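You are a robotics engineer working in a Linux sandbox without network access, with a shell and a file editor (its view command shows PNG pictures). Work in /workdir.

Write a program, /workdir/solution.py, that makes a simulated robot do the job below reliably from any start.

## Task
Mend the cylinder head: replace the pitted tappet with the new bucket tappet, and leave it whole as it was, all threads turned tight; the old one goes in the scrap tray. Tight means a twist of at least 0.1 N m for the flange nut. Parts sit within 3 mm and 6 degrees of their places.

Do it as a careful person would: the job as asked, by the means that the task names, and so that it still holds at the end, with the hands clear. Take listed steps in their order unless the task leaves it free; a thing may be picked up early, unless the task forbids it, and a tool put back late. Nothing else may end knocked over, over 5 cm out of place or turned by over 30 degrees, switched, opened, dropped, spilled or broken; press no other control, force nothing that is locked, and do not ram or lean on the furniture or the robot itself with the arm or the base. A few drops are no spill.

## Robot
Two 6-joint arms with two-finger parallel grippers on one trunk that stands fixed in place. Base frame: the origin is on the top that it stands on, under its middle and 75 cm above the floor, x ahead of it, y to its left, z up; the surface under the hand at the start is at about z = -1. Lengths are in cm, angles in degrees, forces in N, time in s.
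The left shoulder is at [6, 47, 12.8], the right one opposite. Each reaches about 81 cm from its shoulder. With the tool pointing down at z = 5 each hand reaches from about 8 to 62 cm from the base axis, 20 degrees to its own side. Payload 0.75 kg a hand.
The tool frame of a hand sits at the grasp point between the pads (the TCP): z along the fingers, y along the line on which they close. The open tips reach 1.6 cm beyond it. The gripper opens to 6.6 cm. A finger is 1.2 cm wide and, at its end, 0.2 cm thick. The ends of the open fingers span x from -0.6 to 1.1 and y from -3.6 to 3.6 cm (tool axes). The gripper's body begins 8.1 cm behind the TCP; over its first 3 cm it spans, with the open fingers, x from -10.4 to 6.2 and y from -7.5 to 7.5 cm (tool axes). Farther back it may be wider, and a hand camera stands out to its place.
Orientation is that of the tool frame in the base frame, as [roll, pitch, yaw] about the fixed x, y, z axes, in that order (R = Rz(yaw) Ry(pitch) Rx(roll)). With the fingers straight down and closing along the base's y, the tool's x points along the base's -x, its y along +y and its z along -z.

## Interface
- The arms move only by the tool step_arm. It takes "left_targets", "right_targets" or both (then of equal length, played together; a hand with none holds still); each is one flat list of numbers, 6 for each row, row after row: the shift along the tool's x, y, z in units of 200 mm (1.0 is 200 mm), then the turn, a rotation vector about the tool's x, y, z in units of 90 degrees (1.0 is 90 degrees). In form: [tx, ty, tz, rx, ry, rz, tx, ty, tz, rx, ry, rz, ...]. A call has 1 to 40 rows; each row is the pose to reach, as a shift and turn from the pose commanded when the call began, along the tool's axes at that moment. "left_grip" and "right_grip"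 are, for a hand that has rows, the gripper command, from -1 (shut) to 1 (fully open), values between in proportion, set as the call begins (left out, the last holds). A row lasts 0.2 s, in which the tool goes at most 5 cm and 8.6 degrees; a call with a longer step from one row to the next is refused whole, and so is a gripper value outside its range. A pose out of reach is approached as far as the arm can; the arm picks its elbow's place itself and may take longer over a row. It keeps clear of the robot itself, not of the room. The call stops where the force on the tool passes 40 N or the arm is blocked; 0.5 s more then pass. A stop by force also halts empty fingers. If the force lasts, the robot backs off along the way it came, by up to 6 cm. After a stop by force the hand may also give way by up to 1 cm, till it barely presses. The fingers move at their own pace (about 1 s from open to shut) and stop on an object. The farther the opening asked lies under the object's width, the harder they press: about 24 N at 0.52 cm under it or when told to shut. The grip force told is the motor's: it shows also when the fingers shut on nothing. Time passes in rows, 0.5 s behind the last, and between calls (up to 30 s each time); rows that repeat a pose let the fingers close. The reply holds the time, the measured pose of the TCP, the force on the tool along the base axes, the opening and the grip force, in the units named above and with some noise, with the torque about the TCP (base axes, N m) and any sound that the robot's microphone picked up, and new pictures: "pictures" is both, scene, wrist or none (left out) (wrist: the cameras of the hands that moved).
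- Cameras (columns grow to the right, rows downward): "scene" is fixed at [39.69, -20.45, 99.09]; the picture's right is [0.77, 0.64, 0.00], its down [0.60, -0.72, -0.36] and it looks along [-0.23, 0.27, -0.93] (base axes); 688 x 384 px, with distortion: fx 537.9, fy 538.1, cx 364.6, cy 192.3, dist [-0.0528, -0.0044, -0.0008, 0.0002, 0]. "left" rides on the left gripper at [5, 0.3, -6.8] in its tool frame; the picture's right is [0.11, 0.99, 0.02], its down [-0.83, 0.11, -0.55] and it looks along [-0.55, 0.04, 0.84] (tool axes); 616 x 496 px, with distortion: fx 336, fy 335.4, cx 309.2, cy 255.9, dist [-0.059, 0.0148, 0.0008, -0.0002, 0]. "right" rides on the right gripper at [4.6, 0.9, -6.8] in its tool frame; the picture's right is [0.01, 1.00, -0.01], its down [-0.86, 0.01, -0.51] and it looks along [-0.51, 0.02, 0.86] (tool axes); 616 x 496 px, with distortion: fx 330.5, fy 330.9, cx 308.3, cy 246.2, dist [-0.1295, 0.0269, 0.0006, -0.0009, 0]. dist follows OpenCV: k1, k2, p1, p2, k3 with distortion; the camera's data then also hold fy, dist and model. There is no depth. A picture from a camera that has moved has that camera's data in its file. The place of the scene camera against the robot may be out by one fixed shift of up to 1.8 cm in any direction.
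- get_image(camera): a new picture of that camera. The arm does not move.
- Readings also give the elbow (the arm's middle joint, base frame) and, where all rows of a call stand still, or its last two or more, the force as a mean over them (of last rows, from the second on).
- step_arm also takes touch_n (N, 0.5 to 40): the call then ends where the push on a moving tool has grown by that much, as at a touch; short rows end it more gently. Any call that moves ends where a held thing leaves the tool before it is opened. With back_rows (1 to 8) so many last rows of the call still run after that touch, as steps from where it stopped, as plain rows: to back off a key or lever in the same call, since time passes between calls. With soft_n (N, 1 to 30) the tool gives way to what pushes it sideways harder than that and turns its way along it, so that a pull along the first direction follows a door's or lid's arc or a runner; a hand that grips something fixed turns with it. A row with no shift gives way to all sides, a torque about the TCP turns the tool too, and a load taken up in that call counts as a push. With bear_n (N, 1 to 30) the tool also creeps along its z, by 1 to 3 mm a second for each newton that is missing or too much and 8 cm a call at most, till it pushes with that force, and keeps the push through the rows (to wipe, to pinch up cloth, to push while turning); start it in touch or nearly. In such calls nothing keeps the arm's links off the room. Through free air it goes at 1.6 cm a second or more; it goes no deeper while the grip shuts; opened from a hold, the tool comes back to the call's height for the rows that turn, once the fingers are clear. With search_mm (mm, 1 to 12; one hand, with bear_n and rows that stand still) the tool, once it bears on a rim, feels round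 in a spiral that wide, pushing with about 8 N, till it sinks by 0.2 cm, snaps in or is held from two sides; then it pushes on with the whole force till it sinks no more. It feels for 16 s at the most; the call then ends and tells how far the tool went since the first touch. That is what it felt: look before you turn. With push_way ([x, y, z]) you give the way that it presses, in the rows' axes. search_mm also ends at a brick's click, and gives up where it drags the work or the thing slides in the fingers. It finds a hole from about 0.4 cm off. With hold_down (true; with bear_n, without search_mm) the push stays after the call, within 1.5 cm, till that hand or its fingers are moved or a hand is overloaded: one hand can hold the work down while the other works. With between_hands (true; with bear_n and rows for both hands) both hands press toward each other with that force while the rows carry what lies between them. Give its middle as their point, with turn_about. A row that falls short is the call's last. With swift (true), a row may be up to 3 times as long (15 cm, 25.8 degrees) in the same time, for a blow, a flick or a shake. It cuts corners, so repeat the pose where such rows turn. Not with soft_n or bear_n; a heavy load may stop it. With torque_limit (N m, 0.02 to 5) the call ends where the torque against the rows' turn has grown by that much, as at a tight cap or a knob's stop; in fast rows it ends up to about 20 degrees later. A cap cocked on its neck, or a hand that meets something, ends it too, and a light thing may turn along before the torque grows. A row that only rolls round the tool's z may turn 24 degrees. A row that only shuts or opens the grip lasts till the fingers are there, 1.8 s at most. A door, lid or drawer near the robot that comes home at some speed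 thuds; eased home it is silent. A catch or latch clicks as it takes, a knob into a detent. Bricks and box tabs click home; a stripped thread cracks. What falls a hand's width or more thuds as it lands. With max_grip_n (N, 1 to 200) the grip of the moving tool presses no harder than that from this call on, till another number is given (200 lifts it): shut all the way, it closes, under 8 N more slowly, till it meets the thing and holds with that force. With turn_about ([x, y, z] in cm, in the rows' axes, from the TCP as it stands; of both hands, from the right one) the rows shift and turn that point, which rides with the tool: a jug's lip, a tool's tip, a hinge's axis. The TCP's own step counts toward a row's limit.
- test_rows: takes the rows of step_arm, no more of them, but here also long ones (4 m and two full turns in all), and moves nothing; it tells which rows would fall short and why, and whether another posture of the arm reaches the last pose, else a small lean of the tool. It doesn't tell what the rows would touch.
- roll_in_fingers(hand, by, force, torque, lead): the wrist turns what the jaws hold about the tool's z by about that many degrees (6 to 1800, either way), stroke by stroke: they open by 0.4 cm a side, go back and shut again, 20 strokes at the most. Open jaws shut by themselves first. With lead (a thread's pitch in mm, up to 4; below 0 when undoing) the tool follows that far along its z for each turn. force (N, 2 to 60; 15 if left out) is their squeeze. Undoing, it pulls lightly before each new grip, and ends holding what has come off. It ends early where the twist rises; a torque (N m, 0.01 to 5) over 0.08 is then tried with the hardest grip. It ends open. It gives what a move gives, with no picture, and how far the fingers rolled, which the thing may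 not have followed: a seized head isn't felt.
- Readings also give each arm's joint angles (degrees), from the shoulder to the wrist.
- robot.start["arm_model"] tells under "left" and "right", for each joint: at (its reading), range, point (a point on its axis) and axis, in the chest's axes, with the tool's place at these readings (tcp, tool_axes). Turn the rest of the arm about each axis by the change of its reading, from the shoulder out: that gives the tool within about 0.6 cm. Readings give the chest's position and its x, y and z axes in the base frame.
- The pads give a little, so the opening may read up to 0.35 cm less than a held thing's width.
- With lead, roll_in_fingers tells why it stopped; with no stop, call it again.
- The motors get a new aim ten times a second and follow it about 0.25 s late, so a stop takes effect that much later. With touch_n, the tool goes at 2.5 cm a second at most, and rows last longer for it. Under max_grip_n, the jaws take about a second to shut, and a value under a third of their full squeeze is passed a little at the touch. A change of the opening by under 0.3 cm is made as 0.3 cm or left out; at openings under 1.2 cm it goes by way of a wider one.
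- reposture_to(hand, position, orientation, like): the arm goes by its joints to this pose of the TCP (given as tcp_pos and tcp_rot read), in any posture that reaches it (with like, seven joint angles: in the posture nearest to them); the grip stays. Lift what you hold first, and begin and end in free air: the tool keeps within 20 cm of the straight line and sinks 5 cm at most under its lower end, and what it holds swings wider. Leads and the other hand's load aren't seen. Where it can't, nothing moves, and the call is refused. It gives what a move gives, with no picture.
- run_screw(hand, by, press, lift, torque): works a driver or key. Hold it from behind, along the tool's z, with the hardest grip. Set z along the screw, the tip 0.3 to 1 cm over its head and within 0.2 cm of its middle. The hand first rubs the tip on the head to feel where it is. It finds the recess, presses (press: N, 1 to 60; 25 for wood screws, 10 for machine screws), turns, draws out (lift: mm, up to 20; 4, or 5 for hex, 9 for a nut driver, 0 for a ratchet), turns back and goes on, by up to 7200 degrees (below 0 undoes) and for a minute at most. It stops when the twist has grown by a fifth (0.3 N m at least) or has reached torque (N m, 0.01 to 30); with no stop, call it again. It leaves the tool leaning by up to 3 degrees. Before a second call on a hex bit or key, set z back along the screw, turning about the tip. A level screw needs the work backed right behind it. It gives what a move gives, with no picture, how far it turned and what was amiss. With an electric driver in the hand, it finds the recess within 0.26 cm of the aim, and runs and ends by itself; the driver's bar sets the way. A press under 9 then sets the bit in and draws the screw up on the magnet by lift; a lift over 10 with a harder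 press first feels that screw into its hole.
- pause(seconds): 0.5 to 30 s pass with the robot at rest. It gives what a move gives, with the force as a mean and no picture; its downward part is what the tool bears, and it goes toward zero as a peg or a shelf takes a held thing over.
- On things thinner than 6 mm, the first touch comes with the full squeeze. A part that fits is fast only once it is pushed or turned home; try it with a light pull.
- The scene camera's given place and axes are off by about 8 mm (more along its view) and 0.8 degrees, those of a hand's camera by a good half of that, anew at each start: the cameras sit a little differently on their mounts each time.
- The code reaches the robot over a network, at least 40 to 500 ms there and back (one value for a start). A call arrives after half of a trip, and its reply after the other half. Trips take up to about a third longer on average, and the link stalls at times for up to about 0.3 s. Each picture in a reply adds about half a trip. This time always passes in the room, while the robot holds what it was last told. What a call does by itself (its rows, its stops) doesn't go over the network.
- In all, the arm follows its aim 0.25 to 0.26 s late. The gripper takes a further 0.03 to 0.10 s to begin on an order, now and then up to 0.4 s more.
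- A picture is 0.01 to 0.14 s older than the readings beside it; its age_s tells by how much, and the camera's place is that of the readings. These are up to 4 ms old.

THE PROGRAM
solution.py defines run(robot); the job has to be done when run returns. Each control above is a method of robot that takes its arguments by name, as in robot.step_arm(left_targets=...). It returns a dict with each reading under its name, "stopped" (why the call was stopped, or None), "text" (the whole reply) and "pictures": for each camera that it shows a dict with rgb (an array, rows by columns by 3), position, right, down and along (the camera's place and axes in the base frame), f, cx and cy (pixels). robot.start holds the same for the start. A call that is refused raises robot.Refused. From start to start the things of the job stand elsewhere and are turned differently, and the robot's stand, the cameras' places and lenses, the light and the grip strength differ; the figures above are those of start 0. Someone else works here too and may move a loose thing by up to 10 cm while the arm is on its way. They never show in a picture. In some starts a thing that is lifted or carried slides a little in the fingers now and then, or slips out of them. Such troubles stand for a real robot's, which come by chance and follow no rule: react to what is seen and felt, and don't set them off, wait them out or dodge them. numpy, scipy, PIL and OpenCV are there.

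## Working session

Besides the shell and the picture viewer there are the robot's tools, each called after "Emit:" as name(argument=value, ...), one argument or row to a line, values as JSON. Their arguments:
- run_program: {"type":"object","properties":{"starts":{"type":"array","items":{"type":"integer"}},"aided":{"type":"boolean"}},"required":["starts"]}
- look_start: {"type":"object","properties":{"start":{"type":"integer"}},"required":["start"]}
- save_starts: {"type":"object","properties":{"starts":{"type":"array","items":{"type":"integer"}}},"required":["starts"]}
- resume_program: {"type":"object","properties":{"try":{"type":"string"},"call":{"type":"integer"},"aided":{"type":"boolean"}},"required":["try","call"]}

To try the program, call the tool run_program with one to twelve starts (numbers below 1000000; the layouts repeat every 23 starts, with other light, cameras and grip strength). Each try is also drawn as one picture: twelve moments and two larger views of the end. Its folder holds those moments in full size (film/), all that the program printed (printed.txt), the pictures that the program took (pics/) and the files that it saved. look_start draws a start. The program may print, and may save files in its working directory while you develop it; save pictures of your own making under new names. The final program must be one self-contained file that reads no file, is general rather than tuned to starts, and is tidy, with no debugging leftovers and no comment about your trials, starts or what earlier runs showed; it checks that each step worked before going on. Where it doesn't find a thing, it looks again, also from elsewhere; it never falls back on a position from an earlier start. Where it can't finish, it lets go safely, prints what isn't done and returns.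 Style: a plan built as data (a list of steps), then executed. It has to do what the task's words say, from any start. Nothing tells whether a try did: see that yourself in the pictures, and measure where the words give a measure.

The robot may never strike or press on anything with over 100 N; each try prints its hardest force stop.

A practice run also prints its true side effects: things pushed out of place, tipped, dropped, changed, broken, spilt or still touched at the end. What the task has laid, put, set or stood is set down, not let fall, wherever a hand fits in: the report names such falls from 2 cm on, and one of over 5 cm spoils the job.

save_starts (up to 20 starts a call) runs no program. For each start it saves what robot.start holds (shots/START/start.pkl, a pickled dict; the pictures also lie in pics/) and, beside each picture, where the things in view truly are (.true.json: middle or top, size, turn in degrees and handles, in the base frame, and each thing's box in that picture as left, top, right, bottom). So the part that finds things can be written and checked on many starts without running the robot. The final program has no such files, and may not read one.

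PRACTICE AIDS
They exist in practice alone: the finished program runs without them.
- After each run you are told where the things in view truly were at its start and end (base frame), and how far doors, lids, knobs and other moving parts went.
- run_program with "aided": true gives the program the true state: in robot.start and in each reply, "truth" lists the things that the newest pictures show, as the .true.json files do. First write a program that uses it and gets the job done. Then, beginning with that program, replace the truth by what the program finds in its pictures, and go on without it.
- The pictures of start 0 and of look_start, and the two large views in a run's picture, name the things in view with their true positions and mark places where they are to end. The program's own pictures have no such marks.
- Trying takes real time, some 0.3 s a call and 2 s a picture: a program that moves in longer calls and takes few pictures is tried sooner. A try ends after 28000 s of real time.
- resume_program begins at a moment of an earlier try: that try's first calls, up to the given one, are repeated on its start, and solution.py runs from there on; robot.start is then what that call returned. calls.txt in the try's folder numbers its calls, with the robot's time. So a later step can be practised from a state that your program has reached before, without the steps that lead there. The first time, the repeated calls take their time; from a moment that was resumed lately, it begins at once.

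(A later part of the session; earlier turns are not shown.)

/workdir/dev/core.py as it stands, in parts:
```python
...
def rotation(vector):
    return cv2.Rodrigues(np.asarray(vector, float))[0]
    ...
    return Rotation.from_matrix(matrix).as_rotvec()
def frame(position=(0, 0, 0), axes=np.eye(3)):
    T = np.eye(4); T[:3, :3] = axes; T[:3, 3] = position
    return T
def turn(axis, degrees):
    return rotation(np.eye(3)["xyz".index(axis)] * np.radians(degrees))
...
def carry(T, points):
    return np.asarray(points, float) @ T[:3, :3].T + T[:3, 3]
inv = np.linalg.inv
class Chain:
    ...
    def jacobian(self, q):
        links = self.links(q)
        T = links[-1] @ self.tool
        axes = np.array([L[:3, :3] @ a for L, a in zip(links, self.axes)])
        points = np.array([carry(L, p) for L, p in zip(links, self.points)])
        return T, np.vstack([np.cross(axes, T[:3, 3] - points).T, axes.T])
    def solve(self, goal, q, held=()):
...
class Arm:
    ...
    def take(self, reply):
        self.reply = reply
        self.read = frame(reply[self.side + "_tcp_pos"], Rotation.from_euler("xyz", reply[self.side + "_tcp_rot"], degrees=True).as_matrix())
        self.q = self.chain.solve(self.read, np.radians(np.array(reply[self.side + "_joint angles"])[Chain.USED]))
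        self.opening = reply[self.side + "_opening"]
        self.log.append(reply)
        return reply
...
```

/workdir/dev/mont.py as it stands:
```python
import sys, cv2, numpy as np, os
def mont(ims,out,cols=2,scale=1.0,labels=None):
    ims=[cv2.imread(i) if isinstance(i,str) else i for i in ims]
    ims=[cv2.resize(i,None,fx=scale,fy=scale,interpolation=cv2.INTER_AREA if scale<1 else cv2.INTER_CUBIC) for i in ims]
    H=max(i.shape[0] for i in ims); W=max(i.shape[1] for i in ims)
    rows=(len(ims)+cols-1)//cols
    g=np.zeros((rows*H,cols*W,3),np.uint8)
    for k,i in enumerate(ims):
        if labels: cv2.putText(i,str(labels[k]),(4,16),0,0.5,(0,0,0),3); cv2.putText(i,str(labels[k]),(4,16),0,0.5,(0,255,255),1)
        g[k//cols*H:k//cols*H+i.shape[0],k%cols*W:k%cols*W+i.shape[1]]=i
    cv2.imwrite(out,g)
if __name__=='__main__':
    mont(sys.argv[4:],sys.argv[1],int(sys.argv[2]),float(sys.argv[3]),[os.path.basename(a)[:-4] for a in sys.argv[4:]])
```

```bash
cd /workdir && cat runs/008*/out.txt
```

```text
plain [1, 0, 0]
[[ 0.19  0.25  0.29  0.29  0.23  0.26  0.38]
 [ 0.25  0.21  0.23  0.21  0.18  0.15  0.1 ]
 [-0.83 -0.83 -0.82 -0.83 -0.82 -0.79 -0.8 ]
 [-0.6  -0.6  -0.6  -0.6  -0.7  -0.8  -0.8 ]
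 [ 0.2   0.2   0.2   0.2   0.2   0.2   0.2 ]
 [ 0.3   0.3   0.3   0.3   0.3   0.3   0.3 ]]
plain [0, 0, 1.5]
[[ 0.36  0.35  0.31  0.26  0.12  0.18  0.14]
 [ 0.07  0.15  0.1  -0.02  0.12  0.24  0.12]
 [-0.79 -0.69 -0.67 -0.97 -0.9  -0.6  -1.07]
 [-0.9  -0.8  -0.9  -1.2  -0.9  -0.7  -0.9 ]
 [ 0.3   0.2   0.3   0.3   0.3   0.2   0.3 ]
 [ 0.3   0.3   0.3   0.3   0.3   0.3   0.3 ]]
roll1 [1, 0, 0]
[[ 0.23  0.16  0.14  0.31  0.24  0.3   0.27]
 [ 0.03  0.08  0.09 -0.02  0.09  0.02  0.03]
 [-1.03 -1.   -0.99 -0.97 -0.92 -0.98 -1.04]
 [-1.1  -1.   -1.   -1.2  -1.   -1.1  -1.1 ]
 [ 0.2   0.4   0.09  0.3   0.3   0.19  0.2 ]
 [ 0.3   0.3   0.6   0.3   0.5   0.6   0.3 ]]
roll1 [0, 0, 1.5]
[[ 0.28  0.23  0.24  0.21  0.28  0.28  0.25]
 [ 0.09  0.11  0.08  0.06  0.03  0.05  0.08]
 [-0.8  -0.75 -0.84 -0.9  -0.9  -0.83 -0.79]
 [-1.   -1.   -1.   -0.9  -1.1  -1.1  -1.  ]
 [ 0.2   0.3   0.2   0.3   0.3   0.2   0.19]
 [ 0.2   0.4   0.2   0.6   0.5   0.2   0.6 ]]
roll4 [1, 0, 0]
[[ 0.33  0.2   0.17  0.28  0.32  0.18  0.24]
 [ 0.08  0.12  0.09  0.15  0.09  0.17  0.12]
 [-0.78 -0.81 -0.94 -0.84 -0.84 -1.02 -1.07]
 [-1.   -1.   -1.   -0.9  -1.   -1.1  -1.2 ]
 [ 0.2   0.4   0.4   0.2   0.3   0.4   0.3 ]
 [-0.3   0.    0.1   0.    0.    0.2  -0.1 ]]
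roll4 [0, 0, 1.5]
[[ 0.17  0.16  0.2   0.19  0.29  0.3   0.2 ]
 [ 0.04  0.06  0.13  0.01  0.18  0.12  0.05]
 [-1.13 -1.09 -1.02 -1.12 -0.94 -1.02 -1.  ]
 [-1.3  -1.3  -1.2  -1.4  -1.   -1.1  -1.3 ]
 [ 0.6   0.5   0.3   0.5   0.2   0.2   0.5 ]
 [ 0.21  0.11 -0.1  -0.19  0.   -0.2  -0.09]]
wiggle
 [[ 0.25  0.22  0.25  0.22  0.21  0.24  0.24  0.2   0.2   0.25  0.2   0.26]
 [ 0.05  0.09  0.09  0.1   0.1   0.09  0.09  0.1   0.14  0.13  0.11  0.09]
 [-1.   -1.04 -1.03 -1.03 -1.03 -1.03 -1.03 -1.03 -1.03 -1.03 -1.08 -1.08]
 [-1.3  -1.2  -1.2  -1.2  -1.2  -1.2  -1.2  -1.2  -1.1  -1.1  -1.2  -1.2 ]
 [ 0.49  0.49  0.3   0.39  0.49  0.49  0.5   0.49  0.4   0.3   0.39  0.3 ]
 [ 0.51  0.71  0.2   0.6   0.61  0.61  0.31  0.71  0.5   0.4   0.8   0.2 ]]
steps
 [[ 0.21  0.24  0.21  0.23  0.24  0.28  0.24  0.4   0.44  0.39  0.48  0.5   0.5   0.5   0.49  0.45  0.34  0.34  0.34  0.35  0.31  0.28  0.19  0.23  0.19  0.13  0.1
   0.06  0.07  0.06]
 [ 0.08  0.05  0.06 -0.01  0.04  0.    0.01  0.09  0.07  0.08  0.03 -0.02 -0.06 -0.01 -0.01  0.   -0.03  0.09  0.06  0.02 -0.05  0.03  0.05  0.03  0.06  0.1   0.06
   0.07  0.11  0.02]
 [-1.12 -1.12 -1.12 -1.13 -1.13 -1.13 -1.13 -1.12 -1.13 -1.13 -1.13 -1.13 -1.13 -1.13 -1.13 -1.13 -1.11 -1.13 -1.18 -1.18 -1.19 -1.19 -1.17 -1.13 -1.14 -1.22 -1.21
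  -1.21 -1.2  -1.2 ]]
```

```bash
cd /workdir && python3 - <<'E'
import sys; sys.path.insert(0,'dev')
from mont import *
import pickle
ims=[];lab=[]
for s,h,ks in((0,'right',[0,6,9,10,11]),(8,'left',[0,10,11])):
    L=[r for r in pickle.load(open(f'runs/007_start{s}/log.pkl','rb'))[h][1:] if h in r['pictures']]
    for k in ks:
        r=L[k]; im=r['pictures'][h]['rgb'][160:330,110:450,::-1]
        ims.append((255*(im/255.)**.55).astype(np.uint8)); lab.append(r[h+'_opening'])
mont(ims,'view/a.png',2,2,lab)
E
```

```text
(no output)
```

View /workdir/view/a.png

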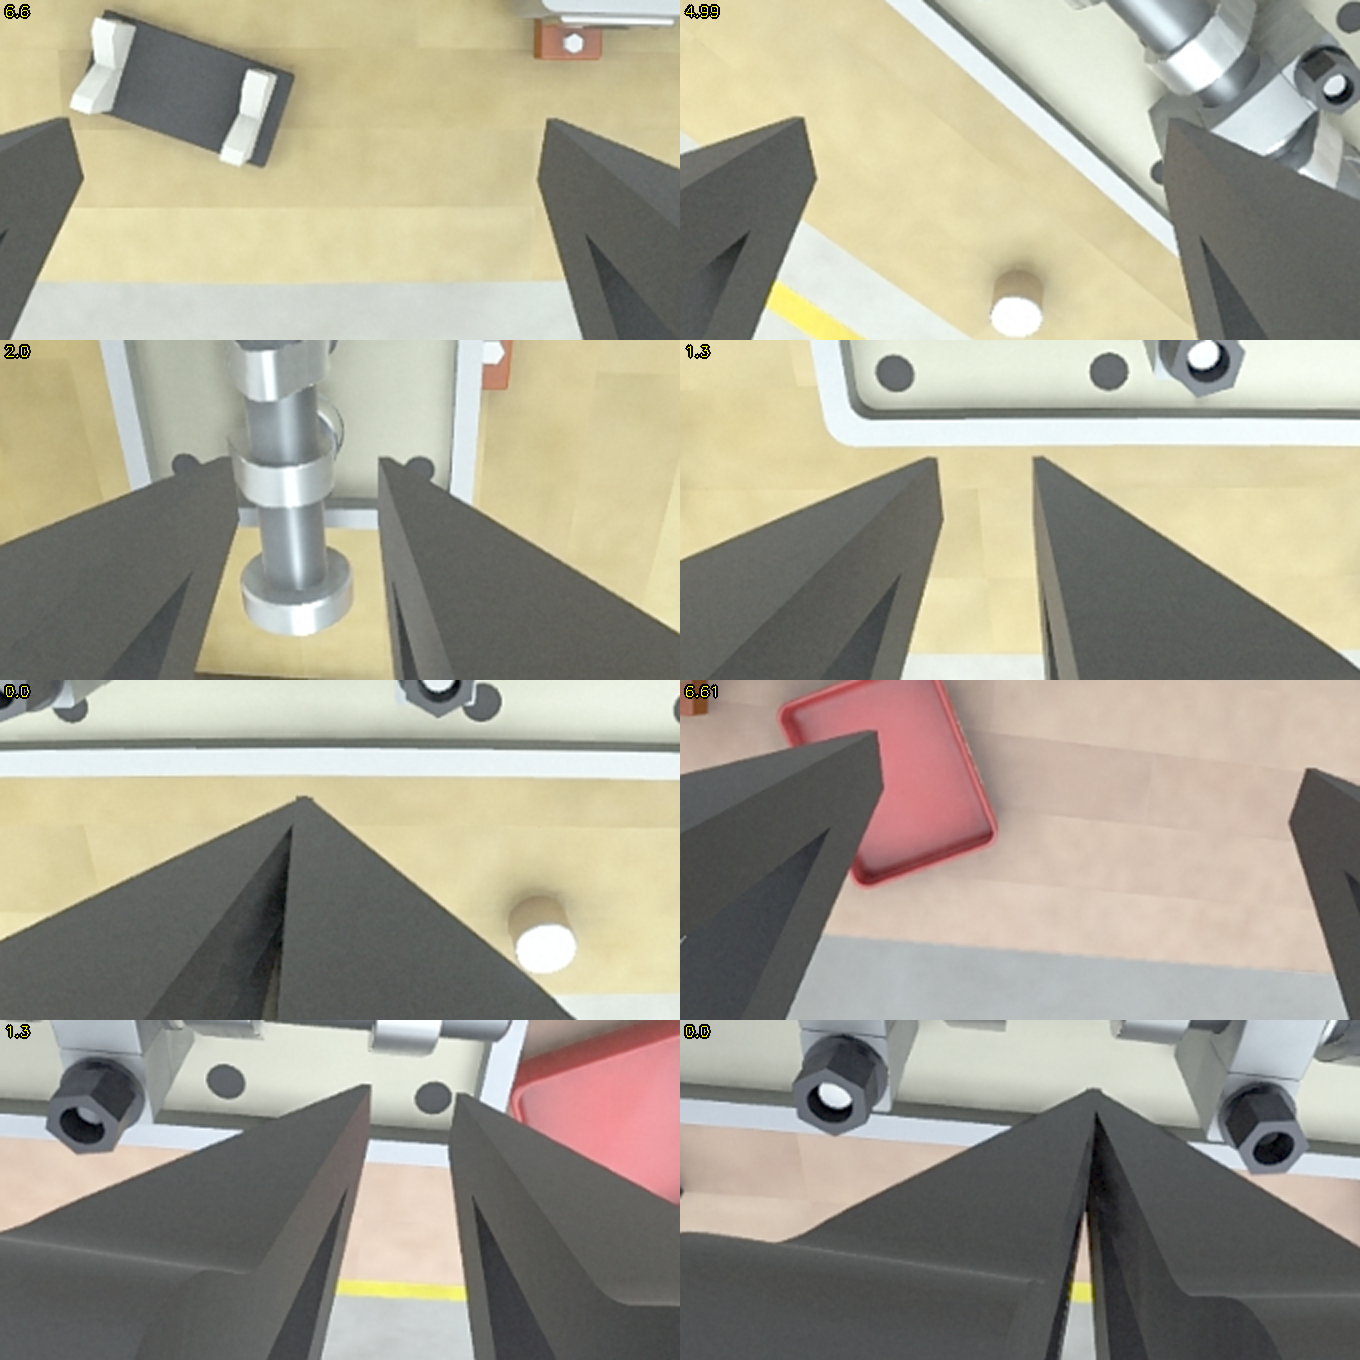

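```bash
cd /workdir && cat > dev/vis.py <<'E'
from core import *
class View:
    def __init__(self, picture, pose=None):
        self.rgb = picture["rgb"]
        self.colour = cv2.GaussianBlur(self.rgb.astype(np.float32), (0, 0), 0.7)
        self.grey = self.colour.mean(axis=2)
        self.focal = np.array([picture["f"], picture.get("fy", picture["f"])])
        self.centre = np.array([picture["cx"], picture["cy"]])
        self.lens = np.array(picture.get("dist", np.zeros(5)), float)
        axes = Rotation.from_matrix(np.c_[picture["right"], picture["down"], picture["along"]]).as_matrix()
        self.told = frame(picture["position"], axes)
        self.pose = self.told if pose is None else pose
    def project(self, points, pose=None):
        pose = self.pose if pose is None else pose
        local = (np.asarray(points, float) - pose[:3, 3]) @ pose[:3, :3]
        flat = local[..., :2] / np.maximum(local[..., 2:], 0.01)
        x, y = flat[..., 0], flat[..., 1]
        r2 = np.minimum(x * x + y * y, 2.5)
        k1, k2, p1, p2, k3 = self.lens
        radial = 1 + r2 * (k1 + r2 * (k2 + r2 * k3))
        bent = np.stack([x * (radial + 2 * p1 * y + 2 * p2 * x) + p2 * r2, y * (radial + 2 * p1 * y + 2 * p2 * x) + p1 * r2], -1)
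        return np.where((r2 < 2.5)[..., None], bent * self.focal + self.centre, -999.0)
    def rays(self, pixels):
        K = np.array([[self.focal[0], 0, self.centre[0]], [0, self.focal[1], self.centre[1]], [0, 0, 1]])
        pixels = np.asarray(pixels, float)
        flat = cv2.undistortPointsIter(pixels.reshape(-1, 1, 2), K, self.lens, None, None, (cv2.TERM_CRITERIA_COUNT, 20, 0))[:, 0]
        return (np.c_[flat, np.ones(len(flat))] @ self.pose[:3, :3].T).reshape(pixels.shape[:-1] + (3,))
    def on_level(self, pixels, height):
        rays = self.rays(pixels)
        return self.pose[:3, 3] + rays * (height - self.pose[2, 3]) / np.minimum(rays[..., 2:], -1e-3)
    def holds(self, pixels, margin=2):
        return ((pixels >= margin) & (pixels <= np.array(self.grey.shape[::-1]) - 1 - margin)).all(axis=-1)
    def sample(self, pixels, image=None):
        pixels = np.asarray(pixels, np.float32)
        image = self.grey if image is None else image
        grid = pixels.reshape(pixels.shape[0], -1, 2)
        return cv2.remap(image, grid, None, cv2.INTER_LINEAR, borderMode=cv2.BORDER_REPLICATE).reshape(pixels.shape[:-1] + image.shape[2:])
    def edges(self, pixels, normals, reach, sign=0):
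        steps = np.arange(-reach - 1, reach + 1.01, 0.5)
        along = normals[:, ::-1] * [1, -1]
        profile = sum(self.sample(pixels[:, None] + steps[:, None] * normals[:, None] + k * along[:, None]) for k in (-1, 0, 1)) / 3
        slope = profile[:, 2:] - profile[:, :-2]
        sign = np.broadcast_to(sign, len(pixels))[:, None]
        slope = np.where(sign == 0, np.abs(slope), slope * sign)
        best = slope[:, 1:-1].argmax(axis=1) + 1
        a, b, c = (slope[np.arange(len(best)), best + k] for k in (-1, 0, 1))
        peak = (b >= a) & (b >= c)
        offset = steps[best + 1] + np.clip(0.25 * (a - c) / np.minimum(a - 2 * b + c, -1e-6), -0.5, 0.5)
        return pixels + offset[:, None] * normals, np.where(peak, b, 0.0)
def unit(v):
    return v / (np.linalg.norm(v, axis=-1, keepdims=True) + 1e-12)
def circle(count):
    angles = np.arange(count) * 2 * np.pi / count
    return np.c_[np.cos(angles), np.sin(angles), np.zeros(count)]
def dark_discs(view, height, radius):
    ground = cv2.morphologyEx(view.grey, cv2.MORPH_CLOSE, np.ones((61, 61), np.uint8))
    found = []
    for outline in cv2.findContours((view.grey < 0.55 * ground).astype(np.uint8), cv2.RETR_LIST, cv2.CHAIN_APPROX_NONE)[0]:
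        if not 12 <= len(outline) <= 250:
            continue
        rim = view.on_level(outline[:, 0], height)
        centre = (rim.max(axis=0) + rim.min(axis=0)) / 2
        spokes = np.linalg.norm(rim - centre, axis=1)
        if not 0.6 * radius < spokes.mean() < 1.3 * radius or spokes.std() > 0.2 * radius:
            continue
        size = spokes.mean()
        for reach in (3, 2):
            pixels = view.project(centre + size * circle(24))
            normals = unit(np.roll(pixels, 1, 0) - np.roll(pixels, -1, 0))[:, ::-1] * [1, -1]
            edge, strength = view.edges(pixels, normals, reach, 1)
            spokes = np.linalg.norm(view.on_level(edge, height) - centre, axis=1)
            basis = circle(24) + [0, 0, 1]
            fit = np.linalg.lstsq(basis, spokes, rcond=None)[0]
            centre, size = centre + fit * [1, 1, 0], fit[2]
        rough = np.abs(spokes - basis @ fit).max() / size
        inside = view.sample(view.project(centre + 0.45 * size * circle(6))).max()
        outside = np.percentile(view.sample(view.project(centre + 1.4 * size * circle(12))), 30)
        if view.holds(pixels).all() and rough < 0.09 and abs(size / radius - 1) < 0.2 and inside < 0.6 * outside:
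            found.append(view.project(centre))
    return np.array(found).reshape(-1, 2)
HOLES = np.array([[x, y, 0] for x in (-11.9, -5.85, 5.85, 11.9) for y in (-4.2, 4.2)])
def match_pattern(spots):
    spots, model = spots[:, 0] + 1j * spots[:, 1], HOLES[:, 0] + 1j * HOLES[:, 1]
    best = (0, None, None)
    for i in range(len(spots)):
        for j in range(i):
            for a in range(8):
                for b in range(8):
                    if a == b: continue
                    gain = (spots[i] - spots[j]) / (model[a] - model[b])
                    if abs(abs(gain) - 1) > 0.22 or gain.imag < 0: continue
                    origin = spots[i] - gain * model[a]
                    gaps = np.abs((origin + gain * model)[:, None] - spots).min(axis=1)
                    score = np.maximum(0, 1 - (gaps / 1.0) ** 2).sum()
                    if score > best[0]: best = (score, origin, gain)
    return best
E
cat > dev/cal0.py <<'E'
import sys; sys.path.insert(0,'dev')
from vis import *
np.set_printoptions(precision=2,suppress=True,linewidth=170)
class FR: pass
def load(run):
    L=pickle.load(open(f'runs/{run}/log.pkl','rb')); rb=FR(); rb.start=L['left'][0]
    obs=[];arms={}
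    for h in('right','left'):
        a=arms[h]=Arm(rb,h)
        for r in L[h][1:]:
            if h not in r['pictures']: continue
            a.take(r); v=View(r['pictures'][h]); v.read=a.read; v.q=a.q; v.h=h; v.opening=a.opening
            px=dark_discs(v,8,.54); v.ids=[]
            if len(px)>=2: v.px=px; v.spots=v.on_level(px,8); v.m=match_pattern(v.spots)
            else: v.m=(0,)
            obs.append(v)
        a.eye=inv(obs[-1].read)@obs[-1].told
    return L,arms,obs
if __name__=='__main__':
  for s in (0,3,8,14):
    L,arms,obs=load(f'007_start{s}')
    for h in arms:
        sc,o,g=max((v.m for v in obs if v.h==h),key=lambda m:m[0])
        for v in obs:
            if v.h!=h or len(v.m)<2: continue
            d=np.abs((o+g*(HOLES[:,0]+1j*HOLES[:,1]))[:,None]-(v.spots[:,0]+1j*v.spots[:,1]))
            v.ids=np.nonzero(d.min(1)<2)[0]; v.uv=v.px[d.argmin(1)[v.ids]]
    print(s,[f'{len(v.ids)}/{len(getattr(v,"px",[]))}' for v in obs])
    use=[v for v in obs if len(v.ids)>=2]
    for v in use: v.q=arms[v.h].chain.solve(v.told@inv(arms[v.h].eye),v.q)
    def res(x,flex):
        H=frame(x[:3],turn('z',x[3])); P=carry(H,np.array([[a,b,0] for a in(-11.9,-x[5],x[5],11.9) for b in(-x[6],x[6])])*x[4]); o=[]
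        for v in use:
            a=arms[v.h]; y=x[7:23] if v.h=='right' else x[23:]
            T,J=a.chain.jacobian(v.q)
            dq=np.radians(y[:6]); dq[1]+=np.radians(y[12])*(abs(J[2,1])-40)/20; dq[2]+=np.radians(y[13])*(abs(J[2,2])-28)/20;  dq[3]+=np.radians(y[14])*J[2,3]/20; dq[4]+=np.radians(y[15])*J[2,4]/20
            C=a.chain.pose(v.q+dq)@frame(y[6:9])@a.eye@frame(axes=rotation(np.radians(y[9:12])))
            o.append((v.project(P[v.ids],C)-v.uv).ravel())
        pr=np.r_[[3]*6,[.4]*3,[.4]*3,[flex]*4]
        return np.concatenate(o+[x[7:23]/pr*.5,x[23:]/pr*.5])
    for flex in(1e-3,3):
        r=least_squares(res,np.r_[o.real,o.imag,8,np.degrees(np.angle(g)),1,5.85,4.2,np.zeros(32)],args=(flex,),loss='soft_l1')
        print(np.round(r.x[:7],3).tolist(),'rms',np.std(r.fun[:-32]).round(2),np.abs(r.fun[:-32]).max().round(1)); print('  ',r.x[7:23]);print('  ',r.x[23:])
    print([t['centre'] for t in L['left'][0]['truth'] if 'cap' in t['name']])
E
python3 dev/cal0.py
```

```text
0 ['5/5', '6/6', '3/3', '6/6', '6/6', '6/6', '5/5', '4/4', '0/0', '0/0', '4/4', '2/2', '4/4', '0/0', '0/3', '0/0', '2/3', '6/6', '3/3', '3/3', '3/3', '4/4', '4/4', '2/2', '2/2', '3/3']
[12.695, -4.779, 8.042, 92.03, 0.983, 5.853, 4.199] rms 0.25 0.7
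   [-1.2  -0.33  0.54  1.35  0.61 -2.67  0.14  0.27  0.19 -0.38 -0.25 -0.23 -0.   -0.   -0.    0.  ]
   [ 2.46  0.81 -0.56 -6.01 -1.    1.36 -0.1  -0.61 -0.1   0.21  0.41  0.27 -0.    0.    0.    0.  ]
[12.636, -4.673, 7.992, 92.052, 0.984, 5.852, 4.198] rms 0.19 0.6
   [-1.18 -0.09  0.44  1.46  0.48 -2.68  0.2   0.24  0.11 -0.53 -0.19 -0.19 -0.18  0.37  0.16  1.16]
   [ 2.52  0.98 -0.73 -6.03 -0.7   1.44 -0.06 -0.52 -0.1   0.12  0.18  0.13 -0.12  0.54  0.09  0.93]
[[13.0, -9.1, 11.5], [12.6, -0.6, 11.5]]
3 ['3/3', '5/5', '1/2', '6/6', '6/6', '6/6', '4/4', '3/3', '2/2', '0/0', '2/2', '5/5', '2/2', '4/4', '2/2', '0/0', '5/5', '7/7', '5/5', '3/3', '4/4', '5/5', '3/3', '3/3', '5/5', '2/2']
[14.328, -6.972, 8.775, 82.127, 1.026, 5.854, 4.188] rms 0.36 0.9
   [-0.13  0.11 -0.05 -0.88  2.47  2.97  0.24  0.45 -0.52  0.49  0.4   0.29 -0.    0.   -0.   -0.  ]
   [-0.1   0.15 -0.21  2.11  0.53 -1.84 -0.63 -0.06  0.46 -0.04 -0.53 -0.23  0.    0.    0.   -0.  ]
[14.408, -6.976, 8.541, 82.049, 1.024, 5.853, 4.189] rms 0.3 1.1
   [-0.3   0.02 -0.19 -0.78  2.59  2.84  0.19  0.47 -0.12  0.62  0.36  0.25 -0.02 -0.32 -0.79 -1.36]
   [-0.08  0.28 -0.48  1.92  0.68 -1.93 -0.7  -0.07  0.72  0.12 -0.5  -0.21  0.    0.25 -0.24 -0.75]
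[[15.4, -2.4, 12.1], [14.3, -11.1, 12.1]]
8 ['0/5', '4/4', '1/3', '7/7', '5/5', '5/5', '5/5', '4/4', '2/2', '0/0', '4/4', '3/3', '2/2', '0/0', '0/0', '0/0', '5/5', '6/6', '3/3', '3/3', '0/0', '3/3', '2/2', '3/3', '3/3', '0/0']
[15.851, -3.24, 9.152, 86.285, 1.022, 5.85, 4.195] rms 0.24 0.7
   [ 1.82  0.12 -0.15 -2.46 -1.75 -3.81 -0.48 -0.13  0.83  0.45 -0.58 -0.36 -0.   -0.   -0.    0.  ]
   [ 0.42  0.07  0.55 -4.29  1.99 -1.21 -0.26  0.04 -0.03  0.03  0.45  0.33 -0.    0.    0.   -0.  ]
[15.8, -3.323, 8.991, 86.144, 1.022, 5.849, 4.193] rms 0.19 0.6
   [ 1.68  0.63 -0.28 -2.23 -1.52 -3.8  -0.37 -0.29  0.73  0.2  -0.14 -0.12 -0.33 -0.38  0.04  0.4 ]
   [ 0.48  0.74  0.28 -4.31  2.01 -1.27 -0.19  0.12 -0.17 -0.16  0.24  0.19 -0.25  0.29  0.63  1.37]
[[15.7, -8.0, 12.8], [16.4, 0.7, 12.8]]
14 ['5/5', '4/4', '2/3', '6/6', '4/4', '5/5', '4/4', '3/3', '3/3', '0/0', '2/2', '5/5', '2/2', '0/4', '0/2', '0/0', '6/6', '7/7', '4/4', '3/3', '4/4', '6/6', '3/3', '0/0', '3/3', '0/0']
[14.146, -5.777, 9.529, 89.878, 1.011, 5.854, 4.19] rms 0.3 0.7
   [-0.7   0.04 -0.02  3.07  0.8   3.05  0.08  0.28 -0.38 -0.02 -0.16 -0.08  0.    0.    0.   -0.  ]
   [-0.26 -0.67  0.13  0.24  1.83  0.71 -0.56 -0.1   1.28 -0.24  0.04  0.04 -0.   -0.   -0.   -0.  ]
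[14.151, -5.884, 9.737, 90.031, 1.01, 5.859, 4.189] rms 0.22 0.5
   [-0.51 -0.14 -0.21  2.78  1.19  3.09 -0.01  0.26 -0.38  0.18 -0.11 -0.04  0.15 -0.01  0.12 -1.07]
   [-0.41 -0.74  0.36  0.51  1.55  0.75 -0.64 -0.12  1.13 -0.    0.11  0.07 -0.18 -1.13  0.03 -1.27]
[[14.5, -1.6, 12.9], [14.4, -10.3, 12.9]]
```

```bash
cd /workdir && cat > dev/cal1.py <<'E'
import sys; sys.path.insert(0,'dev')
from cal0 import *
from mont import mont
F0=np.array([1.0,.8,  .5,.12,0,  -.5, -1.0,.1])
def finger(F,opening):
    C=np.array([[F[0],F[1],0],[F[2],F[3],1.6],[F[2],F[4],1.6],[F[5],F[4],1.6],[F[6],F[7],0]])
    P=[];T=[]
    for a,b,ts in((0,1,np.linspace(.1,.92,10)),(2,3,np.linspace(.2,.8,6)),(3,4,np.linspace(.1,1,10))):
        P+=[C[a]+t*(C[b]-C[a]) for t in ts]; T+=[unit(C[b]-C[a])]*len(ts)
    P=np.array(P)+[0,opening/2,0];T=np.array(T)
    return np.r_[P,P*[1,-1,1]],np.r_[T,-T*[1,-1,1]]
def pn(v,P,T,pose):
    uv=v.project(P,pose); t=unit(v.project(P+.01*T,pose)-uv); return uv,t[:,::-1]*[-1,1]
data=[]
ims=[]
for s in (0,3,8,14):
    L,arms,obs=load(f'007_start{s}')
    for h in arms:
        sc,o,g=max((v.m for v in obs if v.h==h),key=lambda m:m[0])
        for v in obs:
            if v.h!=h or len(v.m)<2: continue
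            d=np.abs((o+g*(HOLES[:,0]+1j*HOLES[:,1]))[:,None]-(v.spots[:,0]+1j*v.spots[:,1]))
            v.ids=np.nonzero(d.min(1)<2)[0]; v.uv=v.px[d.argmin(1)[v.ids]]
        a=arms[h]; fv=[v for v in obs if v.h==h and v.opening>1.9]
        grid=np.array([[x,y,z] for x in np.arange(-1.2,1.21,.08) for y in np.arange(-1.2,1.21,.08) for z in np.arange(-1.5,1.51,.15)])@a.eye[:3,:3].T
        P,T=finger(F0,6.6); v=fv[0]; uv,n=pn(v,P,T,a.eye); img=cv2.GaussianBlur(np.mean([w.grey for w in fv if w.opening>6.5],0),(0,0),1.5)
        U=v.project(P[None]-grid[:,None],a.eye)
        sc=(v.sample(U+3*n,img)-v.sample(U-3*n,img)).mean(1); a.d0=grid[sc.argmax()]
    data.append((arms,obs,o,g))
F=F0.copy()
X=[np.r_[o.real,o.imag,8,np.degrees(np.angle(g)),1,np.zeros(6),arms['right'].d0,np.zeros(3),np.zeros(6),arms['left'].d0,np.zeros(3)] for arms,obs,o,g in data]
def eye(a,y): return frame(y[6:9])@a.eye@frame(axes=rotation(np.radians(y[9:12])))
def part(x,h): return x[5:17] if h=='right' else x[17:]
from functools import lru_cache
@lru_cache(1000)
def dots(k,x):
    x=np.array(x); arms,obs,_,_=data[k]
    P=carry(frame(x[:3],turn('z',x[3])),HOLES*[1,.9985,1]*x[4]); o=[]
    for v in obs:
        if len(v.ids)<2: continue
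        a=arms[v.h]; y=part(x,v.h)
        o.append((v.project(P[v.ids],a.chain.pose(v.q+np.radians(y[:6]))@eye(a,y))-v.uv).ravel())
    pr=np.r_[[3]*6,[.4]*3,[.4]*3]
    return np.concatenate(o+[x[5:17]/pr*.5,x[17:]/pr*.5])
@lru_cache(1000)
def fing(k,x,F):
    x=np.array(x); arms,obs,_,_=data[k]; o=[]
    for v in obs:
        if v.opening>1.9 and v.use:
            P,T=finger(F,v.opening); o.append((((v.project(P,eye(arms[v.h],part(x,v.h)))-v.e)*v.n).sum(1))[v.ok]*.5)
    return np.concatenate(o)
for arms,obs,_,_ in data:
    for i,v in enumerate(obs): v.q=arms[v.h].chain.solve(v.told@inv(arms[v.h].eye),v.q); v.use=v.opening<6.5 or i%13 in(0,5)
for reach in(10,4,2):
    for (arms,obs,_,_),x in zip(data,X):
        for v in obs:
            P,T=finger(F,v.opening); uv,v.n=pn(v,P,T,eye(arms[v.h],part(x,v.h))); v.e,st=v.edges(uv,v.n,reach,1); v.ok=st>8
    def res(z): return np.concatenate([np.r_[dots(k,tuple(x)),fing(k,tuple(x),tuple(z[:8]))] for k,x in enumerate(z[8:].reshape(4,-1))])
    r=least_squares(res,np.r_[F,np.ravel(X)],loss='soft_l1',f_scale=.4,max_nfev=15); F=r.x[:8]; X=r.x[8:].reshape(4,-1)
    print(F.round(3).tolist(),[ (np.std(dots(k,tuple(x))).round(2),np.median(np.abs(fing(k,tuple(x),tuple(F)))*2).round(2)) for k,x in enumerate(X)])
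for x in X: print(x[:5].round(3).tolist(),'\n',x[5:17],'\n',x[17:])
E
time python3 dev/cal1.py
```

```text
[1.155, 0.972, 0.852, 0.193, -0.013, -0.135, -0.733, 0.153] [(np.float64(4.16), np.float64(0.23)), (np.float64(2.89), np.float64(0.21)), (np.float64(7.29), np.float64(0.22)), (np.float64(5.0), np.float64(0.3))]Traceback (most recent call last):
  File "/workdir/dev/cal1.py", line 59, in <module>
    r=least_squares(res,np.r_[F,np.ravel(X)],loss='soft_l1',f_scale=.4,max_nfev=15); F=r.x[:8]; X=r.x[8:].reshape(4,-1)
    return func(*args, **kwargs)
    result = trf(vector_fun.fun, vector_fun.jac, x0, f0, J0, lb, ub, ftol, xtol,
                 gtol, max_nfev, x_scale, loss_function, tr_solver,
                 tr_options.copy(), verbose, callback=callback_wrapped)
    return trf_no_bounds(
        fun, jac, x0, f0, J0, ftol, xtol, gtol, max_nfev, x_scale,
        loss_function, tr_solver, tr_options, verbose, callback=callback)
    cost_new = loss_function(f_new, cost_only=True)
    loss(z, rho, cost_only=cost_only)
    ~~~~^^^^^^^^^^^^^^^^^^^^^^^^^^^^^
    rho[0] = 2 * (t**0.5 - 1)
    ~~~^^^
ValueError: could not broadcast input array from shape (3093,) into shape (3145,)

real	0m8.914s
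user	0m9.884s
sys	0m0.585s
```

```bash
cd /workdir && cat >> dev/vis.py <<'E'
def adjust(residuals, spread, start=None, rounds=6, soft=2.0):
    """Robust Gauss-Newton fit; residuals are in units of their noise and each value has a zero-mean prior."""
    spread = np.asarray(spread, float)
    x = np.zeros(len(spread)) if start is None else np.array(start, float)
    for _ in range(rounds):
        r = residuals(x)
        J = np.array([(residuals(x + step) - r) / 1e-4 for step in 1e-4 * np.eye(len(x))]).T
        change = np.zeros(len(x)); weight = np.ones(len(r))
        for _ in range(8):
            change = -np.linalg.solve(J.T @ (J * weight[:, None]) + np.diag(spread ** -2), J.T @ (weight * r) + x / spread ** 2)
            weight = 1 / (1 + ((r + J @ change) / soft) ** 2)
        x = x + change
        if np.abs(change).max() < 2e-3:
            break
    return x
E
python3 - <<'E'
s=open('/workdir/dev/cal1.py').read()
s=s.replace("    r=least_squares(res,np.r_[F,np.ravel(X)],loss='soft_l1',f_scale=.4,max_nfev=15); F=r.x[:8]; X=r.x[8:].reshape(4,-1)","    fing.cache_clear(); z=adjust(res,np.full(8+4*29,1e3),np.r_[F,np.ravel(X)],4,.6); F=z[:8]; X=z[8:].reshape(4,-1)")
open('/workdir/dev/cal1.py','w').write(s)
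E
time python3 dev/cal1.py
```

```text
[1.156, 0.928, 0.845, 0.17, -0.005, -0.152, -0.72, 0.15] [(np.float64(0.35), np.float64(0.12)), (np.float64(0.44), np.float64(0.1)), (np.float64(0.39), np.float64(0.15)), (np.float64(0.39), np.float64(0.14))]
[1.165, 0.868, 0.843, 0.168, -0.006, -0.152, -0.717, 0.15] [(np.float64(0.35), np.float64(0.11)), (np.float64(0.44), np.float64(0.12)), (np.float64(0.39), np.float64(0.12)), (np.float64(0.39), np.float64(0.12))]
[1.161, 0.88, 0.845, 0.166, -0.006, -0.152, -0.717, 0.15] [(np.float64(0.35), np.float64(0.11)), (np.float64(0.44), np.float64(0.11)), (np.float64(0.39), np.float64(0.12)), (np.float64(0.39), np.float64(0.12))]
[12.612, -4.818, 7.982, 92.065, 0.982] 
 [-1.08 -0.28  0.41  1.32  0.79 -2.73  0.21  0.19  0.32 -0.57 -0.14  0.01] 
 [ 2.55  1.07 -0.8  -5.98 -0.88  1.07 -0.03 -0.52 -0.12  0.07  0.35 -0.21]
[14.285, -7.004, 8.501, 82.077, 1.022] 
 [-0.16  0.16  0.11 -0.79  2.36  2.73  0.27  0.58 -0.28  0.33  0.07  0.45] 
 [-0.06  0.37 -0.25  2.13  0.44 -2.18 -0.65 -0.13  0.61 -0.02 -0.26 -0.5 ]
[15.857, -3.37, 9.161, 86.161, 1.024] 
 [ 1.8   0.29 -0.34 -2.49 -1.37 -3.89 -0.38 -0.25  0.77  0.25 -0.31 -0.01] 
 [ 0.47  0.36  0.06 -4.33  2.16 -1.56 -0.25  0.16 -0.06  0.05  0.28 -0.02]
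[14.128, -5.776, 9.415, 89.848, 1.01] 
 [-0.71  0.06  0.06  3.1   0.73  2.97  0.07  0.35 -0.29 -0.06 -0.33 -0.04] 
 [-0.28 -0.69  0.35  0.29  1.61  0.21 -0.62 -0.25  1.3  -0.16  0.6  -0.24]
real	0m8.011s
user	0m8.537s
sys	0m0.604s
```

```bash
cd /workdir
cat >> dev/cal1.py <<'E'
out=[]
for (arms,obs,_,_),x in zip(data,X):
    H=frame(x[:3],turn('z',x[3])); vs=[]
    for v in obs:
        if len(v.ids)<3: continue
        a=arms[v.h]; y=part(x,v.h); C=inv(H)@a.chain.pose(v.q+np.radians(y[:6]))@eye(a,y); C[:3,3]/=x[4]
        f=lambda d: C@frame(d[:3],rotation(np.radians(d[3:])))
        d=adjust(lambda d:(v.project(HOLES[v.ids]*[1,.9985,1],f(d))-v.uv).ravel()/.1,[.1]*3+[.15]*3)
        v.pose=f(d); vs.append(v)
    out.append(vs)
pickle.dump(out,open('dev/views.pkl','wb'))
E
python3 dev/cal1.py >/dev/null; cat > dev/geo0.py <<'E'
import sys; sys.path.insert(0,'dev')
from vis import *
from mont import mont
V=pickle.load(open('dev/views.pkl','rb'))
def rect(v,x0,x1,y0,y1,z,ppc):
    X,Y=np.meshgrid(np.arange(x0,x1,1/ppc),np.arange(y1,y0,-1/ppc)); uv=v.project(np.dstack([X,Y,X*0+z])); return v.sample(uv,v.rgb),v.holds(uv).all() and uv[...,1].max()<225
def sweep(vs,box,zs):
    sc=[]
    ok=[v for v in vs if rect(v,*box,np.mean(zs),5)[1]]
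    for z in zs:
        G=[]
        for v in ok:
            g=rect(v,*box,z,30)[0].mean(2).astype(np.float32); g=cv2.GaussianBlur(np.log(g+10),(0,0),1); m=np.hypot(cv2.Sobel(g,-1,1,0),cv2.Sobel(g,-1,0,1))**.7; m-=m.mean(); G.append(m/np.linalg.norm(m))
        sc.append(np.linalg.norm(np.mean(G,0)))
    sc=np.array(sc); return len(ok),[(round(zs[i],2),round(sc[i],2)) for i in range(1,len(zs)-1) if sc[i]>sc[i-1] and sc[i]>sc[i+1] and sc[i]>.93*sc.max()]
np.set_printoptions(legacy='1.25')
for vs in V:
    print('rim',sweep(vs,(-4,4,5.2,6.6),np.arange(0,1.6,.03)))
    for x in(-4.3,4.3):
        print('nut',sweep(vs,(x-.6,x+.6,1.55,2.75),np.arange(5,6.6,.03)),'cap',sweep(vs,(x-1,x+1,-.5,1),np.arange(4,5.5,.03)))
vs=V[0]; v=vs[4]
ims=[rect(v,-17,14,-7,7,z,40)[0][...,::-1].copy() for z in(0.8,2.9)]
for im in ims:
    for x in range(-17,14):
        cv2.line(im,((x+17)*40,275),((x+17)*40,285),(0,0,255)); cv2.putText(im,str(x),((x+17)*40-8,272),0,.35,(0,0,255))
    for y in range(-7,8): cv2.line(im,(675,(7-y)*40),(685,(7-y)*40),(0,0,255))
mont(ims,'view/a.png',1)
E
python3 dev/geo0.py
```

```text
rim (6, [(0.78, 0.91)])
nut (10, [(5.3, 0.72), (5.63, 0.69)]) cap (9, [(4.42, 0.92)])
nut (12, [(5.3, 0.74), (5.57, 0.72)]) cap (11, [(4.42, 0.94)])
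rim (7, [(0.84, 0.85)])
nut (11, [(5.3, 0.7), (5.66, 0.71)]) cap (12, [(4.45, 0.92)])
nut (15, [(5.36, 0.69), (5.69, 0.66)]) cap (13, [(4.45, 0.88)])
rim (7, [(0.84, 0.93)])
nut (11, [(5.33, 0.74)]) cap (11, [(4.45, 0.91)])
nut (10, [(5.33, 0.76)]) cap (10, [(4.42, 0.91)])
rim (7, [(0.78, 0.92)])
nut (12, [(5.3, 0.65), (5.66, 0.69)]) cap (13, [(4.42, 0.81)])
nut (14, [(5.3, 0.69), (5.6, 0.65)]) cap (12, [(4.45, 0.92)])
```

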